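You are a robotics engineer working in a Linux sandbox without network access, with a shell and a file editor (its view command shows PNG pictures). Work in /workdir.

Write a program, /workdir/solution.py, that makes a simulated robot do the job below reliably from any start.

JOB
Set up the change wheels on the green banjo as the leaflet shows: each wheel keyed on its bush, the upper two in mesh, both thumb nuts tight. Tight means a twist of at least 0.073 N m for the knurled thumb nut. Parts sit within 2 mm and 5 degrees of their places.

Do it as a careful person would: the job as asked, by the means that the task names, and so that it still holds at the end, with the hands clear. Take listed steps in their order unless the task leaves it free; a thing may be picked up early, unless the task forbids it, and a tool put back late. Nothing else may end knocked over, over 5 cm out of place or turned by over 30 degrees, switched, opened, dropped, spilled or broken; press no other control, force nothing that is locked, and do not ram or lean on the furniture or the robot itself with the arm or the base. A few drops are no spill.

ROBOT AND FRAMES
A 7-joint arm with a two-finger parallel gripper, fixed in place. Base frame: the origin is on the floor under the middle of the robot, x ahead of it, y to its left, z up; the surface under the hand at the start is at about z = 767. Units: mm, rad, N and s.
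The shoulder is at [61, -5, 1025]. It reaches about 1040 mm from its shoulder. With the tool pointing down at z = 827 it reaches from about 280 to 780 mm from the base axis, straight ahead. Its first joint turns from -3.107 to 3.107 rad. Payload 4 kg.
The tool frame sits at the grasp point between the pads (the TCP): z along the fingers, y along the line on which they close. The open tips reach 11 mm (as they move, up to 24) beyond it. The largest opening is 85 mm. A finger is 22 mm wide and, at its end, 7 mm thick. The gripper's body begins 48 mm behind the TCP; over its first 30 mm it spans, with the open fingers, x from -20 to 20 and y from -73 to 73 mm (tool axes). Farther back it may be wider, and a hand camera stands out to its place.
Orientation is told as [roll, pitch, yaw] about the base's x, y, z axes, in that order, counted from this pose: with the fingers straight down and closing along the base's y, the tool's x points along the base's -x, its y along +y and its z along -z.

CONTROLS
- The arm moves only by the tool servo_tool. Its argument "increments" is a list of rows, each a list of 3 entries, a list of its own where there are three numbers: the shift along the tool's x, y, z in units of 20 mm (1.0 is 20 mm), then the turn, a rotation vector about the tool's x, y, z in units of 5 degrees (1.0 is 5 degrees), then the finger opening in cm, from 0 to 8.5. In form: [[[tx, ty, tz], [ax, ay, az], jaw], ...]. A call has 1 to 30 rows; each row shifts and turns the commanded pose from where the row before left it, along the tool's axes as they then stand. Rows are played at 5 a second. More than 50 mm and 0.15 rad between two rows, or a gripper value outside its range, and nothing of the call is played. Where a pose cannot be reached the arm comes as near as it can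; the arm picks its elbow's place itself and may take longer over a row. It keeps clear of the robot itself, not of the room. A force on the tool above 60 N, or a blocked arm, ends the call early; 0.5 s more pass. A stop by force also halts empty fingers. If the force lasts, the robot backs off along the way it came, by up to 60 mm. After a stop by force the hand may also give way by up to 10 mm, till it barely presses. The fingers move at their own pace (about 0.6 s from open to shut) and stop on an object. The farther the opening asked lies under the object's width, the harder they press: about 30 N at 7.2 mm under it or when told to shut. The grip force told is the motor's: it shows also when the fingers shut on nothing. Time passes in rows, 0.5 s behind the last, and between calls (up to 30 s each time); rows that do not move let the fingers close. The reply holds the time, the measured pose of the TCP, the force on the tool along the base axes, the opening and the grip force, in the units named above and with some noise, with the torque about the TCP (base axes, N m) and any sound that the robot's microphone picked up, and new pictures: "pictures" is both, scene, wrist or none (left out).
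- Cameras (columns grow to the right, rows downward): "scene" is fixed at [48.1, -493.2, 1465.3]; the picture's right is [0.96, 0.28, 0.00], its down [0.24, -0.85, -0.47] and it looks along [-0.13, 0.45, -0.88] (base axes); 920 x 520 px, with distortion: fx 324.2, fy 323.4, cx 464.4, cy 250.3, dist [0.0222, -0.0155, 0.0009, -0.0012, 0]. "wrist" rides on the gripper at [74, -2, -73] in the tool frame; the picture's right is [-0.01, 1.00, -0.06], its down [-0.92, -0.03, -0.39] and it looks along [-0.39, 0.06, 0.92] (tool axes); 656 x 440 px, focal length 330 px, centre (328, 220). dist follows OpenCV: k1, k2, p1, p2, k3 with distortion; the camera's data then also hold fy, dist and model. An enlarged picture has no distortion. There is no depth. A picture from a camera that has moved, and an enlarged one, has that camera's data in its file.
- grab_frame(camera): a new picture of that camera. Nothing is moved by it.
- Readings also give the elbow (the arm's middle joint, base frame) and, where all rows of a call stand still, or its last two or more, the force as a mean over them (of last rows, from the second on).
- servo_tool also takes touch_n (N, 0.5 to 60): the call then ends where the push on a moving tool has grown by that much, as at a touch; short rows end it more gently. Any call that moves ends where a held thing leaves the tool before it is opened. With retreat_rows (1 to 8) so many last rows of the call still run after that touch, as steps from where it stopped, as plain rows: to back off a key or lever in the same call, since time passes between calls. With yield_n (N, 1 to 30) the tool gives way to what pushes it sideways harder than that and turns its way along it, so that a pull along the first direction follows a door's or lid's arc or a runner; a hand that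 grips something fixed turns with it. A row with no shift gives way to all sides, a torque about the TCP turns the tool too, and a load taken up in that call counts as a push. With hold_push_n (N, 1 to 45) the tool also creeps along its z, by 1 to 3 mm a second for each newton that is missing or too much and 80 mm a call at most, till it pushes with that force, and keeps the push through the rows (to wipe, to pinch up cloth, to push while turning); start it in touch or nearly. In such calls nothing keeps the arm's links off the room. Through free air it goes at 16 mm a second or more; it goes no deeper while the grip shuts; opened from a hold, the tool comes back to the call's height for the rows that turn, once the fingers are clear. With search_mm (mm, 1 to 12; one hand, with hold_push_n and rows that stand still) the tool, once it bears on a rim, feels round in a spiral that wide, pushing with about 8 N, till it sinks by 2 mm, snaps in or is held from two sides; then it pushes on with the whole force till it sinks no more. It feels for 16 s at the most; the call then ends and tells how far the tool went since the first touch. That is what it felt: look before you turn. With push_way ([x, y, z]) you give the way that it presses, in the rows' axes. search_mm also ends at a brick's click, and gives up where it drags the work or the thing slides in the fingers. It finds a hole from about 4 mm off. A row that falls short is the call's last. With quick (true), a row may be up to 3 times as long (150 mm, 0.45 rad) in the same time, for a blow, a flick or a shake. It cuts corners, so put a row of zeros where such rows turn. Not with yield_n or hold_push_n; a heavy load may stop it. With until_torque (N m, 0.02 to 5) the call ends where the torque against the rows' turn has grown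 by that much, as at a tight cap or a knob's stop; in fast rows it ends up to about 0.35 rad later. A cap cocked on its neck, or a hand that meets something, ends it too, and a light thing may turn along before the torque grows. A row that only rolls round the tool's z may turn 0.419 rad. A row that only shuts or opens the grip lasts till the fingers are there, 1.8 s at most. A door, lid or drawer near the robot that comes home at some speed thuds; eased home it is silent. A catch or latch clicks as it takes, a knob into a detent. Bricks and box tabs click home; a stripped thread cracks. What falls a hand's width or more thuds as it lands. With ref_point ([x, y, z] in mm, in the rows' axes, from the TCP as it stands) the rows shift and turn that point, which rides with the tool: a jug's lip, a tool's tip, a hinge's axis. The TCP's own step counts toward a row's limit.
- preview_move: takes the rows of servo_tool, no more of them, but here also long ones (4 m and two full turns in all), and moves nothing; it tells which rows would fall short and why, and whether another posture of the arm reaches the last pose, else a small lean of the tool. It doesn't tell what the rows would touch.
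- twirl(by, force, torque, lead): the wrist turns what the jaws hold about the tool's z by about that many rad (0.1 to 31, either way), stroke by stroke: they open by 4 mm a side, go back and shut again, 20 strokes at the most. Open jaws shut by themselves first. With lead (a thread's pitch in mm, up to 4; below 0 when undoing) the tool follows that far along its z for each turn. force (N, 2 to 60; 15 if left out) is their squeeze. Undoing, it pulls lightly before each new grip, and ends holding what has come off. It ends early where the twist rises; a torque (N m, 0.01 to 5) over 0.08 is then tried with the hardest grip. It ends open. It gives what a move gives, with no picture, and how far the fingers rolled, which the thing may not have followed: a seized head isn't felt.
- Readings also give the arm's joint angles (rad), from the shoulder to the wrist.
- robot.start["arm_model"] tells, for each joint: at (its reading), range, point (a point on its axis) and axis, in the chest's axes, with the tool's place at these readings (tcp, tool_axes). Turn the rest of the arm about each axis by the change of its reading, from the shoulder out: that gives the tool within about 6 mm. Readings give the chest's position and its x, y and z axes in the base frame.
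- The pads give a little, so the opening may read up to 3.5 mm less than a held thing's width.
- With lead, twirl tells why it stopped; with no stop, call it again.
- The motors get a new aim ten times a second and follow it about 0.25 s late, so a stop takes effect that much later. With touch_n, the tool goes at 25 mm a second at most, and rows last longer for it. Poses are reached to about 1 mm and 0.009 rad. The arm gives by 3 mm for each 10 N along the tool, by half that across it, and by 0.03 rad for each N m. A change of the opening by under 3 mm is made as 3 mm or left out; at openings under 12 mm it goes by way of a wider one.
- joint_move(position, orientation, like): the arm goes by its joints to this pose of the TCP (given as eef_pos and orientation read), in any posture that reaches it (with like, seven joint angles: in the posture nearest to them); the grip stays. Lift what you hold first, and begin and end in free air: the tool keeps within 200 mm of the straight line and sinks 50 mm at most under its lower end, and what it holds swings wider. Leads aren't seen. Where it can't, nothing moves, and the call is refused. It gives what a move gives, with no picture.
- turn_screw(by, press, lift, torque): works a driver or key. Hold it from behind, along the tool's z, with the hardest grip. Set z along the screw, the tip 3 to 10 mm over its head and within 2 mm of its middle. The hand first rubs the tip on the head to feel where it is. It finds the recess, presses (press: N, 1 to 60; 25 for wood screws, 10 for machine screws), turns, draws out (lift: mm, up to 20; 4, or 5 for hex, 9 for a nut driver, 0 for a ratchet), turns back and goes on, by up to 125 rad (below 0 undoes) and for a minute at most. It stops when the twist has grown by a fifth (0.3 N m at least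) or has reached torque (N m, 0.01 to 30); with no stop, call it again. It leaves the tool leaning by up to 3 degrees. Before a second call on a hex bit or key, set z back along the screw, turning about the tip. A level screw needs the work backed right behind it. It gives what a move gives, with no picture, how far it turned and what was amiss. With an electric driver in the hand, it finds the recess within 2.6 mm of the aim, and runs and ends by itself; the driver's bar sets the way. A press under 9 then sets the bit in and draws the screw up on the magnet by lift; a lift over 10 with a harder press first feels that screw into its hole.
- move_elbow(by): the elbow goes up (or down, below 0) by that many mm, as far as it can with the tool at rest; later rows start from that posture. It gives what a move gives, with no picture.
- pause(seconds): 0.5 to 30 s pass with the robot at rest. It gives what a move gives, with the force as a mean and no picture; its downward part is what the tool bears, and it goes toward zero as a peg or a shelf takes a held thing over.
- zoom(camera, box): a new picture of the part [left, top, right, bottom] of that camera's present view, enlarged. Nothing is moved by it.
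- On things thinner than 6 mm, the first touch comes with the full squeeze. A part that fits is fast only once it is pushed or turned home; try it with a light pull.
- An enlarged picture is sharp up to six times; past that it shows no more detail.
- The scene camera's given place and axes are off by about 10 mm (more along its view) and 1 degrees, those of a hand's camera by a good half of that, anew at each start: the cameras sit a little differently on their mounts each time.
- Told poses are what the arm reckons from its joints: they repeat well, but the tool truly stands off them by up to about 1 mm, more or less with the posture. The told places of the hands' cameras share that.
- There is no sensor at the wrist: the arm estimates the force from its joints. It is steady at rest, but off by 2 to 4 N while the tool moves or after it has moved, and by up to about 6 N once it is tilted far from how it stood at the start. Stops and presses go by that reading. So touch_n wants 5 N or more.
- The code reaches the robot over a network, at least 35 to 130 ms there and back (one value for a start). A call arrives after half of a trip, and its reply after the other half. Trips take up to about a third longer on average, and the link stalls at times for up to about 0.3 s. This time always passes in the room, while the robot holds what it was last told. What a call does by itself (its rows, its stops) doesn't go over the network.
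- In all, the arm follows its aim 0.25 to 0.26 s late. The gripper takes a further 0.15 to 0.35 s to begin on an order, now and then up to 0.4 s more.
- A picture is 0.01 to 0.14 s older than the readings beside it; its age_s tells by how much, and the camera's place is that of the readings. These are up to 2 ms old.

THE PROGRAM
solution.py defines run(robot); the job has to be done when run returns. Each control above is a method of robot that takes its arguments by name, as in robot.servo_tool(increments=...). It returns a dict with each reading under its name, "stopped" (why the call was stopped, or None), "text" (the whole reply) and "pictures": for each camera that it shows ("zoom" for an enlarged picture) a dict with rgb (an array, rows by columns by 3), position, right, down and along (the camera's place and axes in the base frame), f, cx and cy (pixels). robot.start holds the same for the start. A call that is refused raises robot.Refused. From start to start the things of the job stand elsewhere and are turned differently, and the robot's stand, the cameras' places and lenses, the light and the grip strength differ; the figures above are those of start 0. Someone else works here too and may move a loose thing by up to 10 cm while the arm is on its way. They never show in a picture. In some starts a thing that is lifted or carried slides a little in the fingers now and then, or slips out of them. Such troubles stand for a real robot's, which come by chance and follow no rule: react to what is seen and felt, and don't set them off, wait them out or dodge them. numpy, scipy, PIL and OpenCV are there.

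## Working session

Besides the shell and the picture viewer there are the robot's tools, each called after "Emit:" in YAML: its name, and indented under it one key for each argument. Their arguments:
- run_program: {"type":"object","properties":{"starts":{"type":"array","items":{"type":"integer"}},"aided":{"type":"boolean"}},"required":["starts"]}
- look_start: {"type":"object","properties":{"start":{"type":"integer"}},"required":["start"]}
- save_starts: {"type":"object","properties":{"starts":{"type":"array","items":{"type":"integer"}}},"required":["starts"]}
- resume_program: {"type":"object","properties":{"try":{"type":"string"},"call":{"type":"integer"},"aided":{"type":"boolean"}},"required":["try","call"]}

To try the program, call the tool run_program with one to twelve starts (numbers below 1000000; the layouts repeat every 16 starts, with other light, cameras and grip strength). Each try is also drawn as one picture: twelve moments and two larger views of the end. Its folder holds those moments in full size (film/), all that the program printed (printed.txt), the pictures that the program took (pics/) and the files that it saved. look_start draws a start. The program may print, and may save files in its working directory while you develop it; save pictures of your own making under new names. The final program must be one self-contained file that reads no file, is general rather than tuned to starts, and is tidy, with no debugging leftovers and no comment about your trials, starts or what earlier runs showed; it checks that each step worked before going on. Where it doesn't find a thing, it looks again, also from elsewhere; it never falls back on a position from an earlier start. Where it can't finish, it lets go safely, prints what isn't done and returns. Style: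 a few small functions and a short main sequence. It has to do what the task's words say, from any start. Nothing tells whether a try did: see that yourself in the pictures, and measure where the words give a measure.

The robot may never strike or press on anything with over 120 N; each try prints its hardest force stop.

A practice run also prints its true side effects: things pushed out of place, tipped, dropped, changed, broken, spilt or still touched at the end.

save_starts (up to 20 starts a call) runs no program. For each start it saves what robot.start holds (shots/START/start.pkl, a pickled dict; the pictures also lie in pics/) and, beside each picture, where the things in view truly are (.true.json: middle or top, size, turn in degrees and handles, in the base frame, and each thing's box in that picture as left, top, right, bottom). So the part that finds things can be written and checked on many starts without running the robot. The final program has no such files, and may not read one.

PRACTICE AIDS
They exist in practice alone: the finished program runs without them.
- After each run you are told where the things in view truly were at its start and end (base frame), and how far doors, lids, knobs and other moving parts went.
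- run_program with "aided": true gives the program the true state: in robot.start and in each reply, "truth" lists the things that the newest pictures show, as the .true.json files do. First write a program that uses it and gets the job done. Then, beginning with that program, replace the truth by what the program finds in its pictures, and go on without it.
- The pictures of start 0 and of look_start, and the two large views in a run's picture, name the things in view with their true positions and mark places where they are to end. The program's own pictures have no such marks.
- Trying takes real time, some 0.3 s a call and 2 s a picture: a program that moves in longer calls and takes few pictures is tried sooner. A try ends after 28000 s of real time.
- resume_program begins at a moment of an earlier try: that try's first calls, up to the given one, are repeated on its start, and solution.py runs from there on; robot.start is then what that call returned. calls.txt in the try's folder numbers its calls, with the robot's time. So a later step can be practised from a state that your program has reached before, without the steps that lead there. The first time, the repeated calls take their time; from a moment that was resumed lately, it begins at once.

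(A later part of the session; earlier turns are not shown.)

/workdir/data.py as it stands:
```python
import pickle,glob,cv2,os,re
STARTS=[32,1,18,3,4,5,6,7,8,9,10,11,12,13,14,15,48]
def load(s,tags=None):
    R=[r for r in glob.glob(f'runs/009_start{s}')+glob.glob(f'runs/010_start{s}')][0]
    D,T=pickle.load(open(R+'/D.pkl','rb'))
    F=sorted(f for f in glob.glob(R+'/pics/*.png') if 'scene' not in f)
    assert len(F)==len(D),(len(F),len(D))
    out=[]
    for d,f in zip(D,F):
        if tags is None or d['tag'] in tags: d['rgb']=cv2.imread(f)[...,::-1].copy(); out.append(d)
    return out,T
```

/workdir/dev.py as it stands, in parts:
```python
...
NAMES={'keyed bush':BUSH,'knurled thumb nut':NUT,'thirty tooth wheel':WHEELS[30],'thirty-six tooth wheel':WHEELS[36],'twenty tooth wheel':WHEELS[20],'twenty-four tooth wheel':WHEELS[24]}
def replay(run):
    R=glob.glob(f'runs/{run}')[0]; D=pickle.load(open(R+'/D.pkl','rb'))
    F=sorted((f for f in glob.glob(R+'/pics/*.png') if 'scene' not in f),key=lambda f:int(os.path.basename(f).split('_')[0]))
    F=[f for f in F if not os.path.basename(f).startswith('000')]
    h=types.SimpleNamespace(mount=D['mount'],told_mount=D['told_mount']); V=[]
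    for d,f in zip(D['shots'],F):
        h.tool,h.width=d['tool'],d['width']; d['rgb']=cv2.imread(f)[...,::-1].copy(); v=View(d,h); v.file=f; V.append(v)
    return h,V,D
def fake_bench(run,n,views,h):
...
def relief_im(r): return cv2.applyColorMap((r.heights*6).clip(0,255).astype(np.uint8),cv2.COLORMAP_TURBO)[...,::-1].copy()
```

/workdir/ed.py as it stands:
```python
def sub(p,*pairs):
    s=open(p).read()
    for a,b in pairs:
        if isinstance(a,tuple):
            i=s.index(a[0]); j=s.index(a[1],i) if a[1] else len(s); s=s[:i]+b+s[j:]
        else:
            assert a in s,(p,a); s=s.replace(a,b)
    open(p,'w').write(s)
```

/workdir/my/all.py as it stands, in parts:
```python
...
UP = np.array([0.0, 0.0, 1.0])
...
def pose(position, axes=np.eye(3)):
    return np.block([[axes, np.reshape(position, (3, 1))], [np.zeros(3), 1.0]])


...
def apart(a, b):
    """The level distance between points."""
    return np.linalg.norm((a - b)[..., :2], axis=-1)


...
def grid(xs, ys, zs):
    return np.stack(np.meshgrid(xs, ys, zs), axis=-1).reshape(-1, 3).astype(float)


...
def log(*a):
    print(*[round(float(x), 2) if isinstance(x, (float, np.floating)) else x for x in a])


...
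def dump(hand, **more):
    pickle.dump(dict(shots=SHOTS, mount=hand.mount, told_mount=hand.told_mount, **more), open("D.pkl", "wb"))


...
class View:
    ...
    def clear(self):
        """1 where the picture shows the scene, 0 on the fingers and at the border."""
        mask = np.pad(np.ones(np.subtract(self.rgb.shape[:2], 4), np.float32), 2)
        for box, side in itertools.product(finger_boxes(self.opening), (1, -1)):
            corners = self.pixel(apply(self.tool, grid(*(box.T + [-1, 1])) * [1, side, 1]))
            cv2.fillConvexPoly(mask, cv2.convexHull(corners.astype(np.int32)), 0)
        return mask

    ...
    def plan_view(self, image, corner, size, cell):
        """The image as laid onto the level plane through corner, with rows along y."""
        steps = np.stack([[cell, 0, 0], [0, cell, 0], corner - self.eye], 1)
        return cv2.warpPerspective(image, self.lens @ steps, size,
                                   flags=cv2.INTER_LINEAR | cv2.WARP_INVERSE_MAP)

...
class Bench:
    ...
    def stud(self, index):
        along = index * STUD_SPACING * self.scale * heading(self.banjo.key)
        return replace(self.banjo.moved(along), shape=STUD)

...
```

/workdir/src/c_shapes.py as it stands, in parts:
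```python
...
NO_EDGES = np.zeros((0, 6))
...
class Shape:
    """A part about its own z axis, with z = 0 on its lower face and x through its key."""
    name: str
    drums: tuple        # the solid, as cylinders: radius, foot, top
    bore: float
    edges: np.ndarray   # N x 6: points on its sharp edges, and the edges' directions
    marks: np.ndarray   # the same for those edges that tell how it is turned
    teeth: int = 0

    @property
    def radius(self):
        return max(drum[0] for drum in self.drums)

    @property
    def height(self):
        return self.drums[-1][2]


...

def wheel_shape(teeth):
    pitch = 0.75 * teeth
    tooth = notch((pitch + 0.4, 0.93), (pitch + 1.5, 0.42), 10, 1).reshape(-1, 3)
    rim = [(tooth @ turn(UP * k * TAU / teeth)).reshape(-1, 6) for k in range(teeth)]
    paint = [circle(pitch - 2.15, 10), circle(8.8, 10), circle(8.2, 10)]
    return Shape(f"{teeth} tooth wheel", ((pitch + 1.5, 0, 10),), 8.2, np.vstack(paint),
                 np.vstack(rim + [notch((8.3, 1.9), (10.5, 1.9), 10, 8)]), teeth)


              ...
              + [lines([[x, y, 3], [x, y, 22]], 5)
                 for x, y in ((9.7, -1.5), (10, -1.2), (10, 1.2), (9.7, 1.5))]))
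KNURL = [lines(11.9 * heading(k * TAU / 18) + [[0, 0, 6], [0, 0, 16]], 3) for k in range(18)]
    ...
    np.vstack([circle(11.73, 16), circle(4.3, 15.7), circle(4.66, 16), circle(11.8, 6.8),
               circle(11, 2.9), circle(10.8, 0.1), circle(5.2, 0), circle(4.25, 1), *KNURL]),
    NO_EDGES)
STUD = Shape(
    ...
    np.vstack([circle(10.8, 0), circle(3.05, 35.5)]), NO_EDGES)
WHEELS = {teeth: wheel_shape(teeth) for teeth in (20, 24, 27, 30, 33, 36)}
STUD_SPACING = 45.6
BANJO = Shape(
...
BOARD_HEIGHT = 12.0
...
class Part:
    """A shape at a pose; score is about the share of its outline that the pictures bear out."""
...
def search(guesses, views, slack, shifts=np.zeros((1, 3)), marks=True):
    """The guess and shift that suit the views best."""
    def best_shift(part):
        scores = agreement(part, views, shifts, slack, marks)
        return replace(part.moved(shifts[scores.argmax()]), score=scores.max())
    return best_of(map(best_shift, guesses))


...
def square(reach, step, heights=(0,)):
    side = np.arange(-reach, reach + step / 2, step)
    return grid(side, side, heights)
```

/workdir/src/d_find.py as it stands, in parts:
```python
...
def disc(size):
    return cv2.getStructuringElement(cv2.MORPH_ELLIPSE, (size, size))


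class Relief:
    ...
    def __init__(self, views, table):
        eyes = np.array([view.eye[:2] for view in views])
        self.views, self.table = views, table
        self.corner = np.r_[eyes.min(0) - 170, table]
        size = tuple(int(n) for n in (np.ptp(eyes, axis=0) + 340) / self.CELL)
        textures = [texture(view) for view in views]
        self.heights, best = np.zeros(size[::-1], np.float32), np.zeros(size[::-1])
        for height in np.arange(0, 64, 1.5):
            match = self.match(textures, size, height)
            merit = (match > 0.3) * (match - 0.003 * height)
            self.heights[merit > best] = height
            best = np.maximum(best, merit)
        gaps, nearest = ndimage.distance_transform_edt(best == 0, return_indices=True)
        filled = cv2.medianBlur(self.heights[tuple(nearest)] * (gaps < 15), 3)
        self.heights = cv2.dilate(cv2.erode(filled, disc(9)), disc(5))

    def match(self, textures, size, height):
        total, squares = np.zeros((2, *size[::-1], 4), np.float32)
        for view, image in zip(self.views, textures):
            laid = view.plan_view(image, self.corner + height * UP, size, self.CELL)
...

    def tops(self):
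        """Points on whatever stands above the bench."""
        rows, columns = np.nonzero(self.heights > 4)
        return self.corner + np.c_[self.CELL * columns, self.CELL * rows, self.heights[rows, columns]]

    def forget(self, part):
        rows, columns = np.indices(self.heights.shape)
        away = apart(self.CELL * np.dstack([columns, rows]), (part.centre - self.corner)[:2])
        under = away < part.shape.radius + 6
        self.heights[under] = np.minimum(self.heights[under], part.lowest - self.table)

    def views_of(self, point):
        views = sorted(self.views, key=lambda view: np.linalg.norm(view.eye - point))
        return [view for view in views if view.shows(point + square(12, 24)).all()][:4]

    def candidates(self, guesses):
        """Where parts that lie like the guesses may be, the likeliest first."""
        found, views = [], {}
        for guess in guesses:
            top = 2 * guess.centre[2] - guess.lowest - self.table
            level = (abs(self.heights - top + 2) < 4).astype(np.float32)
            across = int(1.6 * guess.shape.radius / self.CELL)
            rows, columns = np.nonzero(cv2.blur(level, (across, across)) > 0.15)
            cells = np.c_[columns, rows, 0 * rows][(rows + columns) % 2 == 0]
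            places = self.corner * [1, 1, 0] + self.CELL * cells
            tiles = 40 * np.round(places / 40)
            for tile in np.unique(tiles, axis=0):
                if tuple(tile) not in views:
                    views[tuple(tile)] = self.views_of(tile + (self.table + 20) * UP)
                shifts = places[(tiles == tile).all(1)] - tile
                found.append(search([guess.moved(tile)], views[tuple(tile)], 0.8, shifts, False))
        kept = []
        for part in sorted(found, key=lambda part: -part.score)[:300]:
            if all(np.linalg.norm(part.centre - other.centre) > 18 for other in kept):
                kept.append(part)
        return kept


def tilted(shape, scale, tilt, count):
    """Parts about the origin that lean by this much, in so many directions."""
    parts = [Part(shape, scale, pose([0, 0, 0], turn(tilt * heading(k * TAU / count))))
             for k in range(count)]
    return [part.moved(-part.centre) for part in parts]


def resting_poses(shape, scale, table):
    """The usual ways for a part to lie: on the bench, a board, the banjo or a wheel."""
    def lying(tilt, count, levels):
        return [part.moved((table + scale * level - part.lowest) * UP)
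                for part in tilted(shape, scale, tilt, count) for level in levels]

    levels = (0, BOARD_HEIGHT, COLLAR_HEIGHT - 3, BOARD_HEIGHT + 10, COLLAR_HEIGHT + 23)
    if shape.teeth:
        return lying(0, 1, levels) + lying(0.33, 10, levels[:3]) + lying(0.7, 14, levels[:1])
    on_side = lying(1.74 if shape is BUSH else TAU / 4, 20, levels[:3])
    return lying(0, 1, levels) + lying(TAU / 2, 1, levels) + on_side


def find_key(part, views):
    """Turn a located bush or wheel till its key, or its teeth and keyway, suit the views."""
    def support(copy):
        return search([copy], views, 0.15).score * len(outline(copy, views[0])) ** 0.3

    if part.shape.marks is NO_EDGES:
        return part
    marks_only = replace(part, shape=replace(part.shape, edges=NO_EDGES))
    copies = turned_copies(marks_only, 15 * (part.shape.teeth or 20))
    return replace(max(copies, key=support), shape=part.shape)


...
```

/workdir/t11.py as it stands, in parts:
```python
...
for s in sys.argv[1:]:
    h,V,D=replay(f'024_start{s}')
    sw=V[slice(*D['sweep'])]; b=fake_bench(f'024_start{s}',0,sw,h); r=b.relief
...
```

View /workdir/start0/pics/000_wrist.png

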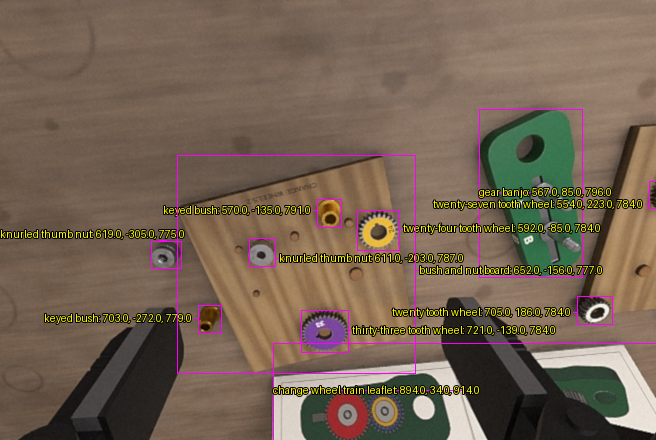

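```bash
cd /workdir && cut -c1-330 runs/023_start6/printed.txt | grep -v "^truth\|^chest\|^elbow\|^orientation\|^picture" | head -70
```

```text
[{'name': 'gear banjo', 'centre': [397.0, -509.0, 712.0], 'yaw': -59.0, 'tilt': 0, 'foot_top_z': [685.0, 739.0]}, {'name': 'knurled thumb nut', 'centre': [214.0, -744.0, 704.0], 'yaw': -127.0, 'tilt': 0, 'foot_top_z': [696.0, 712.0]}, {'name': 'knurled thumb nut', 'centre': [390.0, -497.0, 743.0], 'yaw': 176.0, 'tilt': 0, 'foot_
{'by': 12, 'force': 15, 'torque': 0.06, 'lead': 1.199690464764548} [ 0.2  0.8 -2.5] [-0.75  0.99  0.46  1.29 -0.47  0.95 -1.41] 34.3 None {'t': 699.2, 'ft_torque': [-0.17, -0.3, 0.02], 'finger_force': 0.1, 'fingers rolled': 12.008, 'strokes': 5}
     [([397.0, -509.0, 712.0], -59.0, [685.0, 739.0]), ([214.0, -744.0, 704.0], -127.0, [696.0, 712.0]), ([390.0, -497.0, 741.0], -154.0, [733.0, 748.0])]
t: 699.2
eef_pos: [391.0, -495.6, 761.9]
ft_force: [-1.6, 1.0, 0.2]
mean force: [-1.44, 0.82, -0.06]
ft_torque: [-0.17, -0.3, 0.02]
width: 34.3
finger_force: 0.1
joint angles: [-0.747, 0.991, 0.464, 1.292, -0.471, 0.949, -1.407]
fingers rolled: 12.008
strokes: 5
{'by': 12, 'force': 15, 'torque': 0.06, 'lead': 1.199690464764548} [-0.1  0.5 -4. ] [-0.79  0.98  0.39  1.29 -0.41  0.92 -0.89] 34.3 None {'t': 758.0, 'ft_torque': [0.1, -0.3, 0.08], 'finger_force': 0.0, 'fingers rolled': 12.008, 'strokes': 6}
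     [([397.0, -509.0, 712.0], -59.0, [685.0, 739.0]), ([214.0, -744.0, 704.0], -127.0, [696.0, 712.0]), ([390.0, -497.0, 738.0], -123.0, [731.0, 746.0])]
{'by': 12, 'force': 15, 'torque': 0.06, 'lead': 1.199690464764548} [-0.1  1.2 -5.8] [-0.85  0.96  0.26  1.31 -0.29  0.87 -0.39] 34.3 None {'t': 816.5, 'ft_torque': [0.04, -0.57, 0.09], 'finger_force': 0.2, 'fingers rolled': 12.008, 'strokes': 6}
     [([397.0, -509.0, 712.0], -59.0, [685.0, 739.0]), ([214.0, -744.0, 704.0], -127.0, [696.0, 712.0]), ([390.0, -497.0, 736.0], -91.0, [728.0, 744.0])]
   ! ft_force: [-1.6, 0.8, -0.2] | mean force: [-1.71, 0.78, -0.25] | ft_torque: [-0.16, -0.36, -0.06] | strokes: 3 | stopped: the twist at the wrist rose to the torque asked for
{'by': 12, 'force': 15, 'torque': 0.06, 'lead': 1.199690464764548} [-0.4  0.5 -6.4] [-0.69  1.02  0.59  1.31 -0.63  0.97 -1.58] 34.3 the twist at the wrist rose to the torque asked for {'t': 831.3, 'ft_torque': [-0.16, -0.36, -0.06], 'finger_force': 0.1, 'fingers rolled': 1.257, 'strokes': 3}
     [([397.0, -509.0, 712.0], -59.0, [685.0, 739.0]), ([214.0, -744.0, 704.0], -127.0, [696.0, 712.0]), ([391.0, -497.0, 736.0], -173.0, [728.0, 743.0])]
t: 831.3
eef_pos: [390.4, -495.9, 758.0]
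ft_force: [-1.6, 0.8, -0.2]
mean force: [-1.71, 0.78, -0.25]
ft_torque: [-0.16, -0.36, -0.06]
width: 34.3
finger_force: 0.1
joint angles: [-0.691, 1.018, 0.595, 1.312, -0.627, 0.97, -1.585]
fingers rolled: 1.257
strokes: 3
stopped: the twist at the wrist rose to the torque asked for
   ! ft_force: [-0.9, 0.4, 0.6] | mean force: [-0.85, 0.25, 0.63] | ft_torque: [0.1, -0.17, 0.02] | strokes: 2 | stopped: the twist at the wrist rose to the torque asked for
{'by': 0.4, 'force': 30, 'torque': 0.06} [-0.2  0.5 -6.3] [-0.69  1.02  0.6   1.31 -0.63  0.98 -1.62] 34.3 the twist at the wrist rose to the torque asked for {'t': 842.8, 'ft_torque': [0.1, -0.17, 0.02], 'finger_force': 0.0, 'fingers rolled': 0.017, 'strokes': 2}
     [([397.0, -509.0, 712.0], -59.0, [685.0, 739.0]), ([214.0, -744.0, 704.0], -127.0, [696.0, 712.0]), ([390.0, -497.0, 736.0], -176.0, [728.0, 743.0])]
   ! ft_force: [-1.0, -0.2, 0.4] | mean force: [-0.96, -0.16, 0.38] | ft_torque: [0.12, -0.02, -0.08] | strokes: 2 | stopped: the twist at the wrist rose to the torque asked for
{'by': 0.4, 'force': 30, 'torque': 0.08} [-0.1  0.5 -6.1] [-0.68  1.03  0.62  1.31 -0.65  0.99 -1.69] 34.3 the twist at the wrist rose to the torque asked for {'t': 854.5, 'ft_torque': [0.12, -0.02, -0.08], 'finger_force': 0.2, 'fingers rolled': 0.017, 'strokes': 2}
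     [([397.0, -509.0, 712.0], -59.0, [685.0, 739.0]), ([214.0, -744.0, 704.0], -127.0, [696.0, 712.0]), ([390.0, -497.0, 736.0], 179.0, [728.0, 743.0])]
   ! ft_force: [-1.1, 0.3, -0.2] | mean force: [-0.96, 0.37, -0.1] | ft_torque: [0.1, -0.21, -0.02] | strokes: 2 | stopped: the twist at the wrist rose to the torque asked for
{'by': 0.4, 'force': 30, 'torque': 0.1} [ 0.1  0.6 -6. ] [-0.67  1.03  0.65  1.31 -0.67  1.   -1.79] 34.3 the twist at the wrist rose to the torque asked for {'t': 866.6, 'ft_torque': [0.1, -0.21, -0.02], 'finger_force': 0.1, 'fingers rolled': 0.035, 'strokes': 2}
     [([397.0, -509.0, 712.0], -61.0, [685.0, 739.0]), ([214.0, -744.0, 704.0], -127.0, [696.0, 712.0]), ([390.0, -497.0, 736.0], 176.0, [728.0, 743.0])]
   ! ft_force: [-2.1, -0.1, 0.6] | mean force: [-2.1, -0.14, 0.63] | ft_torque: [0.16, -0.24, -0.02] | strokes: 2 | stopped: the twist at the wrist rose to the torque asked for
{'by': 0.4, 'force': 30, 'torque': 0.12} [ 0.9  0.9 -5.9] [-0.66  1.04  0.67  1.3  -0.68  1.01 -1.87] 34.3 the twist at the wrist rose to the torque asked for {'t': 878.4, 'ft_torque': [0.16, -0.24, -0.02], 'finger_force': 0.0, 'fingers rolled': 0.017, 'strokes': 2}
     [([397.0, -509.0, 712.0], -65.0, [685.0, 739.0]), ([214.0, -744.0, 704.0], -127.0, [696.0, 712.0]), ([391.0, -497.0, 736.0], 171.0, [728.0, 743.0])]
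   ! ft_force: [-1.7, 0.0, 1.0] | mean force: [-1.73, 0.0, 1.02] | ft_torque: [0.04, -0.17, -0.05] | strokes: 2 | stopped: the twist at the wrist rose to the torque asked for
{'by': 0.4, 'force': 30, 'torque': 0.15} [ 0.7  1.2 -5.8] [-0.65  1.04  0.69  1.3  -0.7   1.02 -1.96] 34.3 the twist at the wrist rose to the torque asked for {'t': 890.1, 'ft_torque': [0.04, -0.17, -0.05], 'finger_force': 0.1, 'fingers rolled': 0.035, 'strokes': 2}
     [([396.0, -509.0, 712.0], -71.0, [685.0, 739.0]), ([214.0, -744.0, 704.0], -127.0, [696.0, 712.0]), ([391.0, -497.0, 736.0], 166.0, [728.0, 743.0])]
   ! ft_force: [-1.8, 0.1, 1.1] | mean force: [-1.78, 0.12, 1.08] | ft_torque: [-0.07, -0.25, 0.05] | strokes: 2 | stopped: the twist at the wrist rose to the torque asked for
{'by': 0.4, 'force': 30, 'torque': 0.2} [ 1.   1.4 -5.8] [-0.63  1.05  0.71  1.3  -0.72  1.03 -2.06] 34.3 the twist at the wrist rose to the torque asked for {'t': 902.6, 'ft_torque': [-0.07, -0.25, 0.05], 'finger_force': 0.1, 'fingers rolled': 0.017, 'strokes': 2}
     [([395.0, -510.0, 712.0], -78.0, [685.0, 739.0]), ([214.0, -744.0, 704.0], -127.0, [696.0, 712.0]), ([392.0, -497.0, 736.0], 160.0, [728.0, 743.0])]
   ! ft_force: [-1.2, -0.6, -0.9] | mean force: [-1.16, -0.47, -0.74] | ft_torque: [0.2, -0.25, 0.19] | strokes: 2 | stopped: the twist at the wrist rose to the torque asked for
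{'by': 0.4, 'force': 30, 'torque': 0.3} [ 1.3  1.7 -5.9] [-0.62  1.06  0.74  1.3  -0.75  1.04 -2.21] 34.3 the twist at the wrist rose to the torque asked for {'t': 914.9, 'ft_torque': [0.2, -0.25, 0.19], 'finger_force': 0.0, 'fingers rolled': 0.122, 'strokes': 2}
     [([393.0, -510.0, 712.0], -87.0, [685.0, 739.0]), ([214.0, -744.0, 704.0], -127.0, [696.0, 712.0]), ([392.0, -496.0, 736.0], 151.0, [728.0, 743.0])]
{'by': 0.4, 'force': 30, 'torque': 0.5} [ 1.2  1.7 -5. ] [-0.59  1.08  0.81  1.3  -0.81  1.07 -2.58] 34.3 None {'t': 921.4, 'ft_torque': [0.03, -0.23, 0.1], 'finger_force': 0.1, 'fingers rolled': 0.401, 'strokes': 1}
     [([388.0, -509.0, 712.0], -106.0, [685.0, 739.0]), ([214.0, -744.0, 704.0], -127.0, [696.0, 712.0]), ([392.0, -496.0, 736.0], 130.0, [728.0, 743.0])]
t: 921.4
eef_pos: [392.0, -494.7, 759.4]
ft_force: [-2.1, 0.2, 0.4]
mean force: [-1.72, 0.43, -0.55]
ft_torque: [0.03, -0.23, 0.1]
width: 34.3
finger_force: 0.1
joint angles: [-0.593, 1.082, 0.808, 1.302, -0.808, 1.073, -2.581]
fingers rolled: 0.401
strokes: 1
```

```bash
cd /workdir && grep -n -A16 "^def locate" runs/024_start2/solution.py; grep -n -A14 "^def polish" runs/024_start2/solution.py; grep -n "SETBACK\|=====\| ! " runs/021_start5/printed.txt | cut -c1-200 | head -50
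```

```text
628:def locate(guesses, views, reach):
629-    """The precise pose of the part that lies within reach of one of the guesses."""
630-    part = polish(guesses, views, square(reach, 0.8), False)
631-    return refine(find_key(part, views), views, np.sin(part.tilt) > 0.02, reaches=(0.4, 0.25))
632-
633-
634-# ---------------------------------------------------------------- the hand
635-
636-LONGEST = 725  # from the shoulder to the wrist
637-
638-
639-def wrist_spin(tool):
640-    """The tool's yaw against the arm; the last joint's stop lies where this wraps."""
641-    return (tool_yaw(tool) - bearing(tool[:3, 3])) % TAU
642-
643-
644-def stretch(tool):
618:def polish(guesses, views, shifts, tilts):
619-    """The best fit that grows out of the guesses and shifts, leaving the key aside."""
620-    rough = sorted((search([guess], views, 0.5, shifts, False) for guess in guesses),
621-                   key=lambda part: -part.score)
622-    fits = [refine(part, views, marks=False) for part in rough[:4]]
623-    fits += [refine(part, views, tilts=True, marks=False, reaches=(0.7, 0.5, 0.4, 0.25))
624-             for part in fits if tilts or np.sin(part.tilt) > 0.02]
625-    return best_of(fits)
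626-
627-
628-def locate(guesses, views, reach):
629-    """The precise pose of the part that lies within reach of one of the guesses."""
630-    part = polish(guesses, views, square(reach, 0.8), False)
631-    return refine(find_key(part, views), views, np.sin(part.tilt) > 0.02, reaches=(0.4, 0.25))
632-
11:===== fit_bush [0] 176.9 17.67 call 120
22:===== fit_bush [1] 237.3 52.21 call 139
39:===== fit_wheel [0, 30] 328.8 85.56 call 174
50:===== fit_wheel [1, 20] 367.7 95.23 call 193
61:===== fit_wheel [0, 24] 406.2 103.99 call 212
67:   ! ft_force: [0.0, -1.1, 0.5] | ft_torque: [0.12, 0.0, 0.04] | stopped in row 13: the held thing left the tool
68:SETBACK a move was stopped
73:SETBACK the fingers have missed the 24 tooth wheel
84:===== fit_wheel [1, 36] 596.5 137.11 call 342
86:SETBACK the bush is not where it was
97:SETBACK the bush is not where it was
116:===== fit_nut [0] 804.4 165.11 call 494
121:SETBACK the fingers met something beside the thumb nut
133:   ! ft_force: [1.4, 0.1, 1.0] | mean force: [1.38, -0.69, 0.92] | ft_torque: [-0.05, 0.13, 0.0] | strokes: 6 | stopped: the twist at the wrist rose to the torque asked for
135:===== fit_nut [1] 1126.0 208.22 call 570
140:SETBACK the fingers met something beside the thumb nut
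146:SETBACK the fingers met something beside the thumb nut
151:   ! ft_force: [0.0, 0.6, 1.0] | ft_torque: [-0.15, -0.03, -0.01] | out of reach, approached as far as the arm can: row 7 (row 7: joint 4 at its end (1 is at the shoulder); short by 2.0 mm and 0.0
154:   ! ft_force: [-0.1, 0.4, 0.9] | ft_torque: [-0.14, -0.02, -0.1] | out of reach, approached as far as the arm can: row 1 (row 1: joint 4 at its end (1 is at the shoulder); short by 6.0 mm and 0.0
155:SETBACK the fingers have missed the thumb nut
156:   ! ft_force: [2.1, 1.2, 0.2] | ft_torque: [-0.05, 0.23, -0.01] | out of reach, approached as far as the arm can: row 6 (row 6: joint 7 at its end (1 is at the shoulder); short by 8.0 mm and 0.10
157:   ! ft_force: [3.6, 0.4, 3.4] | ft_torque: [0.06, 0.26, 0.0] | out of reach, approached as far as the arm can: row 5 (row 5: joint 4 at its end (1 is at the shoulder); short by 9.0 mm and 0.0 rad
158:   ! ft_force: [4.0, 0.3, 3.0] | ft_torque: [0.06, 0.43, -0.05] | out of reach, approached as far as the arm can: row 1 (row 1: joint 4 at its end (1 is at the shoulder); short by 29.0 mm and 0.01
159:   ! ft_force: [3.9, 0.4, 2.5] | ft_torque: [0.0, 0.3, -0.11] | out of reach, approached as far as the arm can: row 1 (row 1: joint 4 at its end (1 is at the shoulder); short by 26.0 mm and 0.017 
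160:   ! ft_force: [2.7, 0.0, 1.6] | ft_torque: [0.02, 0.4, 0.03] | out of reach, approached as far as the arm can: row 1 (row 1: joint 4 at its end (1 is at the shoulder); short by 26.0 mm and 0.017 
161:   ! ft_force: [2.1, 0.2, 1.2] | ft_torque: [0.09, 0.14, -0.13] | out of reach, approached as far as the arm can: row 1 (row 1: joint 4 at its end (1 is at the shoulder); short by 33.0 mm and 0.01
162:   ! ft_force: [1.9, 0.9, 1.3] | ft_torque: [-0.02, 0.2, -0.19] | out of reach, approached as far as the arm can: row 1 (row 1: joint 4 at its end (1 is at the shoulder); short by 33.0 mm and 0.0 
163:   ! ft_force: [1.8, 0.4, 1.3] | ft_torque: [-0.05, 0.25, -0.08] | out of reach, approached as far as the arm can: row 1 (row 1: joint 4 at its end (1 is at the shoulder); short by 36.0 mm and 0.0
164:   ! ft_force: [1.3, 0.8, 1.0] | ft_torque: [-0.08, 0.11, -0.07] | out of reach, approached as far as the arm can: row 1 (row 1: joint 4 at its end (1 is at the shoulder); short by 33.0 mm and 0.0
165:   ! ft_force: [0.9, 1.0, 0.4] | ft_torque: [-0.09, 0.09, 0.09] | out of reach, approached as far as the arm can: row 1 (row 1: joint 4 at its end (1 is at the shoulder); short by 35.0 mm and 0.0 
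166:   ! ft_force: [1.1, 0.7, 0.1] | ft_torque: [-0.05, 0.07, -0.03] | out of reach, approached as far as the arm can: row 1 (row 1: joint 4 at its end (1 is at the shoulder); short by 37.0 mm and 0.0
167:   ! ft_force: [2.5, 1.2, 0.0] | ft_torque: [-0.12, 0.23, -0.17] | out of reach, approached as far as the arm can: row 1 (row 1: joint 4 at its end (1 is at the shoulder); short by 35.0 mm and 0.0
168:   ! ft_force: [1.5, 1.7, 0.7] | ft_torque: [-0.11, 0.24, -0.12] | out of reach, approached as far as the arm can: row 1 (row 1: joint 4 at its end (1 is at the shoulder); short by 31.0 mm and 0.0
169:   ! ft_force: [2.3, 2.0, 0.2] | ft_torque: [-0.11, 0.38, -0.1] | out of reach, approached as far as the arm can: row 1 (row 1: joint 4 at its end (1 is at the shoulder); short by 32.0 mm and 0.0 
170:   ! ft_force: [2.4, 0.7, 0.9] | ft_torque: [0.05, 0.34, -0.11] | out of reach, approached as far as the arm can: row 1 (row 1: joint 4 at its end (1 is at the shoulder); short by 38.0 mm and 0.0 
171:   ! ft_force: [1.2, 0.2, 0.9] | ft_torque: [0.03, 0.22, 0.03] | out of reach, approached as far as the arm can: row 1 (row 1: joint 4 at its end (1 is at the shoulder); short by 36.0 mm and 0.0 r
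172:   ! ft_force: [1.7, 0.9, -0.1] | ft_torque: [0.01, 0.14, -0.11] | out of reach, approached as far as the arm can: row 1 (row 1: joint 4 at its end (1 is at the shoulder); short by 29.0 mm and 0.0
173:   ! ft_force: [1.2, 1.6, 2.6] | ft_torque: [-0.25, 0.28, -0.14] | out of reach, approached as far as the arm can: row 3 (row 3: joint 4 at its end (1 is at the shoulder); short by 19.0 mm and 0.0
176:   ! ft_force: [2.4, 0.3, 0.5] | ft_torque: [-0.01, 0.16, 0.03] | out of reach, approached as far as the arm can: row 6 (row 6: joint 4 at its end (1 is at the shoulder); short by 7.0 mm and 0.017
178:SETBACK the thumb nut is not where it was
182:   ! ft_force: [1.9, -0.3, 0.4] | ft_torque: [0.23, 0.12, -0.05] | out of reach, approached as far as the arm can: row 19 (row 19: joint 4 at its end (1 is at the shoulder); short by 18.0 mm and 0
187:   ! ft_force: [0.0, 0.7, 3.2] | ft_torque: [-0.13, 0.07, -0.03] | out of reach, approached as far as the arm can: row 13 (row 13: joint 4 at its end (1 is at the shoulder); short by 21.0 mm and 0
188:SETBACK a move was stopped
```

```bash
cd /workdir && cat > e1.py <<'EOF'
from ed import sub
sub('src/c_shapes.py',
("""    teeth: int = 0

    @property
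    def radius""","""    colour: tuple = (0, 0, 0)
    teeth: int = 0

    @property
    def radius"""),
("def wheel_shape(teeth):","def wheel_shape(teeth, colour):"),
("10, 8)]), teeth)","10, 8)]), colour, teeth)"),
("(10, 1.2), (9.7, 1.5))]))","(10, 1.2), (9.7, 1.5))]),\n    (120, 100, 48))"),
("*KNURL]),\n    NO_EDGES)","*KNURL]),\n    NO_EDGES, (135, 132, 126))"),
("WHEELS = {teeth: wheel_shape(teeth) for teeth in (20, 24, 27, 30, 33, 36)}",
 "WHEELS = {teeth: wheel_shape(teeth, colour) for teeth, colour in\n          {20: (155, 150, 140), 24: (165, 140, 75), 30: (95, 115, 170), 36: (165, 68, 58)}.items()}"))
sub('src/d_find.py',
("""        self.heights = cv2.dilate(cv2.erode(filled, disc(9)), disc(5))
""","""        self.heights = cv2.dilate(cv2.erode(filled, disc(9)), disc(5))
        laid = sum(view.plan_view(np.dstack([view.rgb, view.clear]) * view.clear[..., None],
                                  self.corner + 16 * UP, size, self.CELL) for view in views)
        self.colours = np.uint8(laid[..., :3] / (laid[..., 3:] + 0.01))
"""))
EOF
python e1.py; cat > t13.py <<'EOF'
import sys,time
from dev import *
out={}
for s in (2,7,13,32):
    h,V,D=replay(f'024_start{s}')
    z=[i for i,v in enumerate(V) if 'zoom' in v.file][0]
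    for tag,sw in (('before',V[z-32:z]),('after',V[slice(*D['sweep'])])):
        b=fake_bench(f'024_start{s}',0,sw,h); r=b.relief
        out[s,tag]=(r.heights,r.colours,r.corner,D[tag],b.middle,b.scale)
pickle.dump(out,open('my/R.pkl','wb'))
EOF
time python t13.py; cat > t14.py <<'EOF'
from dev import *
R=pickle.load(open('my/R.pkl','rb'))
ims=[]
for k in ((2,'after'),(13,'after')):
    H,C,corner,T,mid,s=R[k]
    r=types.SimpleNamespace(heights=H)
    a,b=C.copy(),relief_im(r)
    ims.append(np.hstack([cv2.resize(x,(600,int(600*x.shape[0]/x.shape[1]))) for x in (a,b)]))
cv2.imwrite('my/a.png',np.vstack(ims)[...,::-1])
EOF
python t14.py
```

```text
real	1m1.935s
user	1m31.966s
sys	0m3.740s
```

View /workdir/my/a.png

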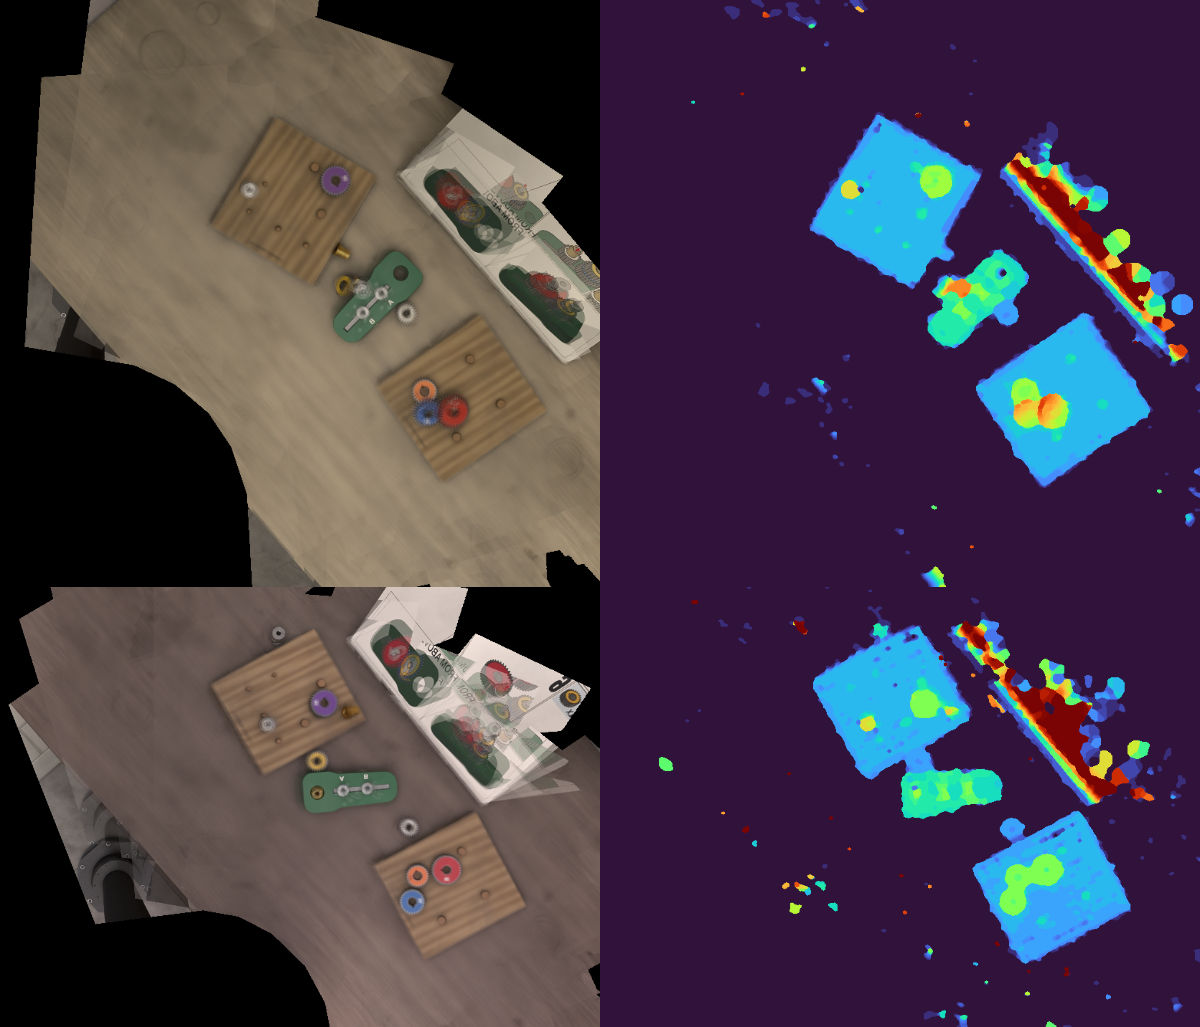

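```bash
cd /workdir && cat > t14.py <<'EOF'
from dev import *
import sys
R=pickle.load(open('my/R.pkl','rb'))
def tint(l): return l-l.mean(-1,keepdims=True)
for k,(H,C,corner,T,mid,s) in R.items():
    L=np.log(C+np.float32(12)); B=np.log(cv2.medianBlur(C,81)+np.float32(12))
    board=np.median(L[abs(H-12)<2],0)
    o=[]
    for n,sh in NAMES.items():
        for t in T:
            if t['name']==n:
                c,r=((np.array(t['centre'])-corner)[:2]/1.25).astype(int)
                g=lambda X: cv2.GaussianBlur(X,(0,0),sh.radius/2.5)[r,c]
                d=g(L)-board
                o.append('%s %3d %3d %3d'%(sh.name[:2],100*(d[0]-d[1]),100*(d[2]-d[1]),100*d.mean()))
    print(k,np.exp(board).astype(int)-12,' | '.join(o))
EOF
python t14.py
```

```text
(2, 'before') [118  96  68] bu  10 -47 -34 | bu   8 -44 -30 | th -11  20   4 | th -12  21  15 | 30 -21  40  -2 | 36  34  11 -30 | 20  -8  13  -3 | 24  -1 -15  -7
(2, 'after') [119  97  68] bu   1 -24 -11 | bu  -8   6  -6 | th -15  20  17 | th -11  21  28 | 30 -14  42 -16 | 36  42  13 -27 | 20 -11  18  13 | 24  -3 -14 -28
(7, 'before') [125 103  78] bu   9 -53 -34 | bu   8 -47 -28 | th  -9  19  -4 | th -12  23   4 | 30 -24  46  -9 | 36  47   9 -26 | 20  -9  17 -11 | 24  -1 -26 -10
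(7, 'after') [126 103  78] bu   0 -26 -16 | bu   4 -45 -23 | th -11  21   1 | th -12  21 -16 | 30 -23  43  -6 | 36  33  11  -9 | 20 -10  15  -6 | 24  -5 -11  -8
(13, 'before') [131 105  84] bu  16 -45 -39 | bu  11 -38 -30 | th -12  18  -9 | th  -9  14  -1 | 30 -24  34  -5 | 36  38  21 -17 | 20  -8  11  -4 | 24   0 -18  -9
(13, 'after') [132 105  84] bu  11 -36 -43 | bu  -9 -18 -30 | th -12  17 -15 | th -13  15  12 | 30 -24  32  -2 | 36  32  20  -6 | 20 -12  17   0 | 24  -5 -11 -12
(32, 'before') [141 122  87] bu   8 -42 -63 | bu   7 -51 -35 | th -10  21  12 | th -10  23  -1 | 30 -20  46  -5 | 36  49   0 -33 | 20  -8  16  -6 | 24  -3 -22  -7
(32, 'after') [138 119  84] bu   0 -33 -36 | bu   0 -26 -22 | th -11  25   0 | th -11  24   4 | 30 -21  46   0 | 36  46  -1 -37 | 20  -9  22   0 | 24 -12 -13  -1
```

```bash
cd /workdir && cat > e1.py <<'EOF'
from ed import sub
sub('src/c_shapes.py',
("    colour: tuple = (0, 0, 0)\n","    tint: tuple = ()    # how much redder and bluer it is than the wooden boards, as log ratios\n"),
("teeth, colour):","teeth, tint):"),("colour, teeth)","tint, teeth)"),
("(120, 100, 48)","(0.05, -0.38)"),("(135, 132, 126)","(-0.11, 0.2)"),
(("WHEELS = {","STUD_SPACING ="),"""WHEELS = {20: wheel_shape(20, (-0.1, 0.17)), 24: wheel_shape(24, (-0.02, -0.2)),
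          30: wheel_shape(30, (-0.22, 0.41)), 36: wheel_shape(36, (0.4, 0.11))}
"""))
sub('src/d_find.py',
("""        self.colours = np.uint8(laid[..., :3] / (laid[..., 3:] + 0.01))
""","""        self.tints = np.log((laid[..., ::2] + 1) / (laid[..., 1:2] + 1))
        self.tints -= np.median(self.tints[abs(self.heights - BOARD_HEIGHT) < 3], axis=0)
"""),
("np.dstack([view.rgb, view.clear]) * view.clear[..., None]","(view.rgb + np.float32(12)) * view.clear[..., None]"),
("""        self.views, self.table = views, table
        self.corner = np.r_[eyes.min(0) - 170, table]
        size = tuple(int(n) for n in (np.ptp(eyes, axis=0) + 340) / self.CELL)
""","""        self.views, self.corner = views, np.r_[eyes.min(0) - 170, table]
        size = tuple(int(n) for n in (np.ptp(eyes, axis=0) + 340) / self.CELL)
        self.cells = self.corner + self.CELL * grid(*map(range, size), 0).reshape(*size[::-1], 3)
"""),
(("    def tops(self)","    def views_of"),'''    def tops(self):
        """Points on whatever stands above the bench."""
        standing = self.heights > 4
        return self.cells[standing] + self.heights[standing, None] * UP

    def forget(self, part):
        under = apart(self.cells, part.centre) < part.shape.radius + 6
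        self.heights[under] = np.minimum(self.heights[under], part.lowest - self.corner[2])
        self.tints[under] = 0

'''),
(("    def candidates(self","def tilted"),'''    def candidates(self, shape, scale):
        """Upright parts at the raised places that have the shape's colour, scored by both."""
        size = shape.radius / self.CELL
        unlike = np.linalg.norm(cv2.GaussianBlur(self.tints, (0, 0), size / 2) - shape.tint, axis=2)
        like = np.maximum(1.2 - unlike / np.hypot(*shape.tint), 0) * (self.heights > 6)
        like = cv2.GaussianBlur(like, (0, 0), size / 2)
        tops = cv2.dilate(self.heights, disc(int(size)))
        for cell in zip(*np.nonzero((like == cv2.dilate(like, disc(17))) & (like > 0.25))):
            place = self.cells[cell] + max(tops[cell] - scale * shape.height, 0) * UP
            part = Part(shape, scale, pose(place))
            fit = search([part], self.views_of(place), 0.8, square(8, 1, (-4, 0, 4, 8)), False)
            yield replace(fit if fit.score > 0.4 else part, score=fit.score + 0.5 * like[cell])


'''),
(("def resting_poses","def find_key"),""))
EOF
python e1.py; cat > t10.py <<'EOF'
import sys,time
from dev import *
for s in sys.argv[1:]:
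    h,V,D=replay(f'024_start{s}')
    z=[i for i,v in enumerate(V) if 'zoom' in v.file][0]
    for tag,sw in (('before',V[z-32:z]),('after',V[slice(*D['sweep'])])):
        t0=time.time(); b=fake_bench(f'024_start{s}',0,sw,h); out=['%.0fs'%(time.time()-t0)]
        for n,sh in NAMES.items():
            t0=time.time(); C=sorted((c for c in b.relief.candidates(sh,b.scale) if apart(c.centre,b.middle)<500 and apart(b.leaflet,c.centre).min()>8 and all(apart(c.centre,b.stud(i).foot)>10 for i in (0,1))),key=lambda c:-c.score)
            r=[]
            for t in D[tag]:
                if t['name']==n:
                    k=[j for j,c in enumerate(C) if np.abs(c.centre-t['centre']).max()<12]
                    r.append('%d(%.2f e%d)'%(k[0],C[k[0]].score,np.abs(C[k[0]].centre-t['centre']).max()) if k else 'none')
            f=[c.score for c in C if not any(t['name']==n and np.abs(c.centre-t['centre']).max()<12 for t in D[tag])]+[0]
            out.append('%s %s f%.2f n%d %.0fs'%(sh.name[:2],' '.join(r),f[0],len(C),time.time()-t0))
        print(s,tag,' | '.join(out),flush=True)
EOF
(python t10.py 2 7 > my/o1 &  python t10.py 13 32 > my/o2; wait); cat my/o1 my/o2
```

```text
2 before 13s | bu 1(1.18 e0) 0(1.23 e1) f0.64 n10 1s | th 1(1.22 e0) 0(1.22 e1) f0.72 n49 1s | 30 0(0.97 e0) f0.76 n12 0s | 36 0(0.84 e0) f0.64 n2 0s | 20 0(1.17 e0) f0.91 n36 0s | 24 0(1.03 e0) f0.77 n7 0s
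2 after 9s | bu 1(0.45 e4) none f0.62 n5 0s | th 1(1.14 e0) 0(1.20 e0) f0.79 n44 1s | 30 0(0.91 e0) f0.67 n13 0s | 36 0(0.99 e2) f0.00 n1 0s | 20 0(1.29 e0) f0.86 n32 0s | 24 0(0.49 e10) f0.40 n7 0s
7 before 12s | bu 0(1.25 e1) 1(1.25 e1) f0.77 n12 1s | th 0(1.22 e0) 2(0.74 e4) f0.81 n74 2s | 30 0(1.08 e1) f0.81 n20 0s | 36 0(1.21 e0) f0.68 n2 0s | 20 0(1.41 e0) f0.85 n48 0s | 24 0(1.19 e0) f0.73 n8 0s
7 after 7s | bu 1(1.03 e1) 0(1.26 e1) f0.51 n14 1s | th 0(1.20 e0) 3(0.73 e3) f0.80 n66 1s | 30 0(1.04 e1) f0.73 n18 0s | 36 0(1.05 e0) f0.00 n1 0s | 20 0(1.35 e1) f0.81 n44 0s | 24 0(0.80 e0) f0.76 n9 0s
13 before 12s | bu 1(1.02 e0) 0(1.14 e1) f0.67 n6 1s | th 1(1.02 e0) 0(1.06 e1) f0.73 n65 2s | 30 0(0.94 e0) f0.74 n14 0s | 36 0(1.04 e0) f0.70 n2 0s | 20 0(1.20 e0) f0.93 n46 0s | 24 0(1.14 e1) f0.68 n3 0s
13 after 9s | bu 1(0.64 e3) 0(0.82 e0) f0.59 n6 0s | th 1(1.01 e1) 0(1.09 e0) f0.81 n57 1s | 30 0(0.91 e0) f0.78 n17 0s | 36 0(0.95 e0) f0.00 n1 0s | 20 0(1.28 e0) f0.79 n39 0s | 24 0(0.86 e1) f0.56 n4 0s
32 before 10s | bu 1(1.07 e1) 0(1.26 e1) f0.67 n17 1s | th 0(1.27 e1) 3(0.72 e3) f0.74 n70 1s | 30 0(1.08 e1) f0.72 n20 0s | 36 0(1.25 e1) f0.62 n4 0s | 20 0(1.29 e1) f0.87 n42 0s | 24 0(1.08 e1) f0.71 n10 0s
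32 after 7s | bu 2(0.51 e3) 0(1.10 e1) f0.52 n18 1s | th 0(1.02 e2) 3(0.71 e3) f0.75 n73 1s | 30 0(1.08 e1) f0.80 n22 0s | 36 0(1.07 e1) f0.64 n4 0s | 20 0(1.23 e1) f0.75 n46 0s | 24 none f0.47 n9 0s
```

```bash
cd /workdir && cat > e1.py <<'EOF'
from ed import sub
sub('src/d_find.py',
(("        unlike = np.linalg","        tops = cv2"),"""        ratio = cv2.GaussianBlur(self.tints, (0, 0), 2) @ [1, 1j] / complex(*shape.tint)
        like = np.minimum(abs(ratio), 1) * np.exp(-(np.angle(ratio) / 0.7) ** 2)
        like = cv2.GaussianBlur(like * (self.heights > 6), (0, 0), size / 1.6)
"""))
EOF
python e1.py; (python t10.py 2 7 > my/o1 &  python t10.py 13 32 > my/o2; wait); cat my/o1 my/o2
```

```text
2 before 13s | bu 1(1.07 e0) 0(1.12 e1) f0.54 n3 0s | th 1(1.09 e0) 0(1.11 e1) f0.68 n28 1s | 30 0(0.83 e0) f0.55 n4 0s | 36 0(0.73 e0) f0.00 n1 0s | 20 0(1.08 e0) f0.93 n18 0s | 24 0(0.89 e0) f0.62 n3 0s
2 after 9s | bu 1(0.42 e2) none f0.52 n2 0s | th 1(1.06 e0) 0(1.10 e0) f0.71 n24 1s | 30 0(0.77 e1) f0.72 n5 0s | 36 0(0.88 e2) f0.00 n1 0s | 20 0(1.16 e0) f0.91 n13 0s | 24 0(0.46 e10) f0.39 n2 0s
7 before 12s | bu 1(1.15 e1) 0(1.15 e1) f0.64 n3 0s | th 0(1.12 e0) 1(0.72 e3) f0.70 n46 1s | 30 0(0.93 e0) f0.69 n4 0s | 36 0(1.07 e0) f0.00 n1 0s | 20 0(1.33 e0) f0.92 n31 0s | 24 0(1.05 e1) f0.60 n3 0s
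7 after 7s | bu 1(0.98 e1) 0(1.14 e1) f0.47 n3 0s | th 0(1.14 e0) 3(0.67 e4) f0.73 n40 1s | 30 0(0.90 e1) f0.62 n4 0s | 36 0(0.89 e0) f0.00 n1 0s | 20 0(1.22 e1) f0.93 n28 0s | 24 0(0.82 e0) f0.62 n2 0s
13 before 12s | bu 1(0.93 e0) 0(1.04 e1) f0.57 n3 0s | th 1(0.92 e1) 0(0.98 e1) f0.66 n38 1s | 30 0(0.82 e0) f0.61 n4 0s | 36 0(0.90 e0) f0.00 n1 0s | 20 0(1.09 e0) f0.90 n22 0s | 24 0(0.97 e0) f0.52 n3 0s
13 after 8s | bu 0(0.55 e3) none f0.50 n2 0s | th 1(0.90 e0) 0(1.01 e0) f0.71 n33 1s | 30 0(0.82 e1) f0.65 n2 0s | 36 0(0.81 e0) f0.00 n1 0s | 20 0(1.15 e0) f0.92 n24 0s | 24 0(0.82 e1) f0.45 n2 0s
32 before 10s | bu 1(0.99 e1) 0(1.16 e1) f0.55 n3 0s | th 0(1.19 e1) 4(0.67 e3) f0.74 n38 1s | 30 0(0.95 e1) f0.64 n6 0s | 36 0(1.08 e1) f0.31 n2 0s | 20 0(1.21 e1) f0.90 n24 0s | 24 0(0.93 e1) f0.57 n2 0s
32 after 7s | bu 1(0.45 e3) 0(1.00 e1) f0.00 n2 0s | th 0(1.04 e1) 4(0.66 e3) f0.71 n43 1s | 30 0(0.93 e1) f0.69 n6 0s | 36 0(0.92 e1) f0.00 n1 0s | 20 0(1.20 e1) f0.97 n26 0s | 24 0(0.88 e0) f0.52 n2 0s
```

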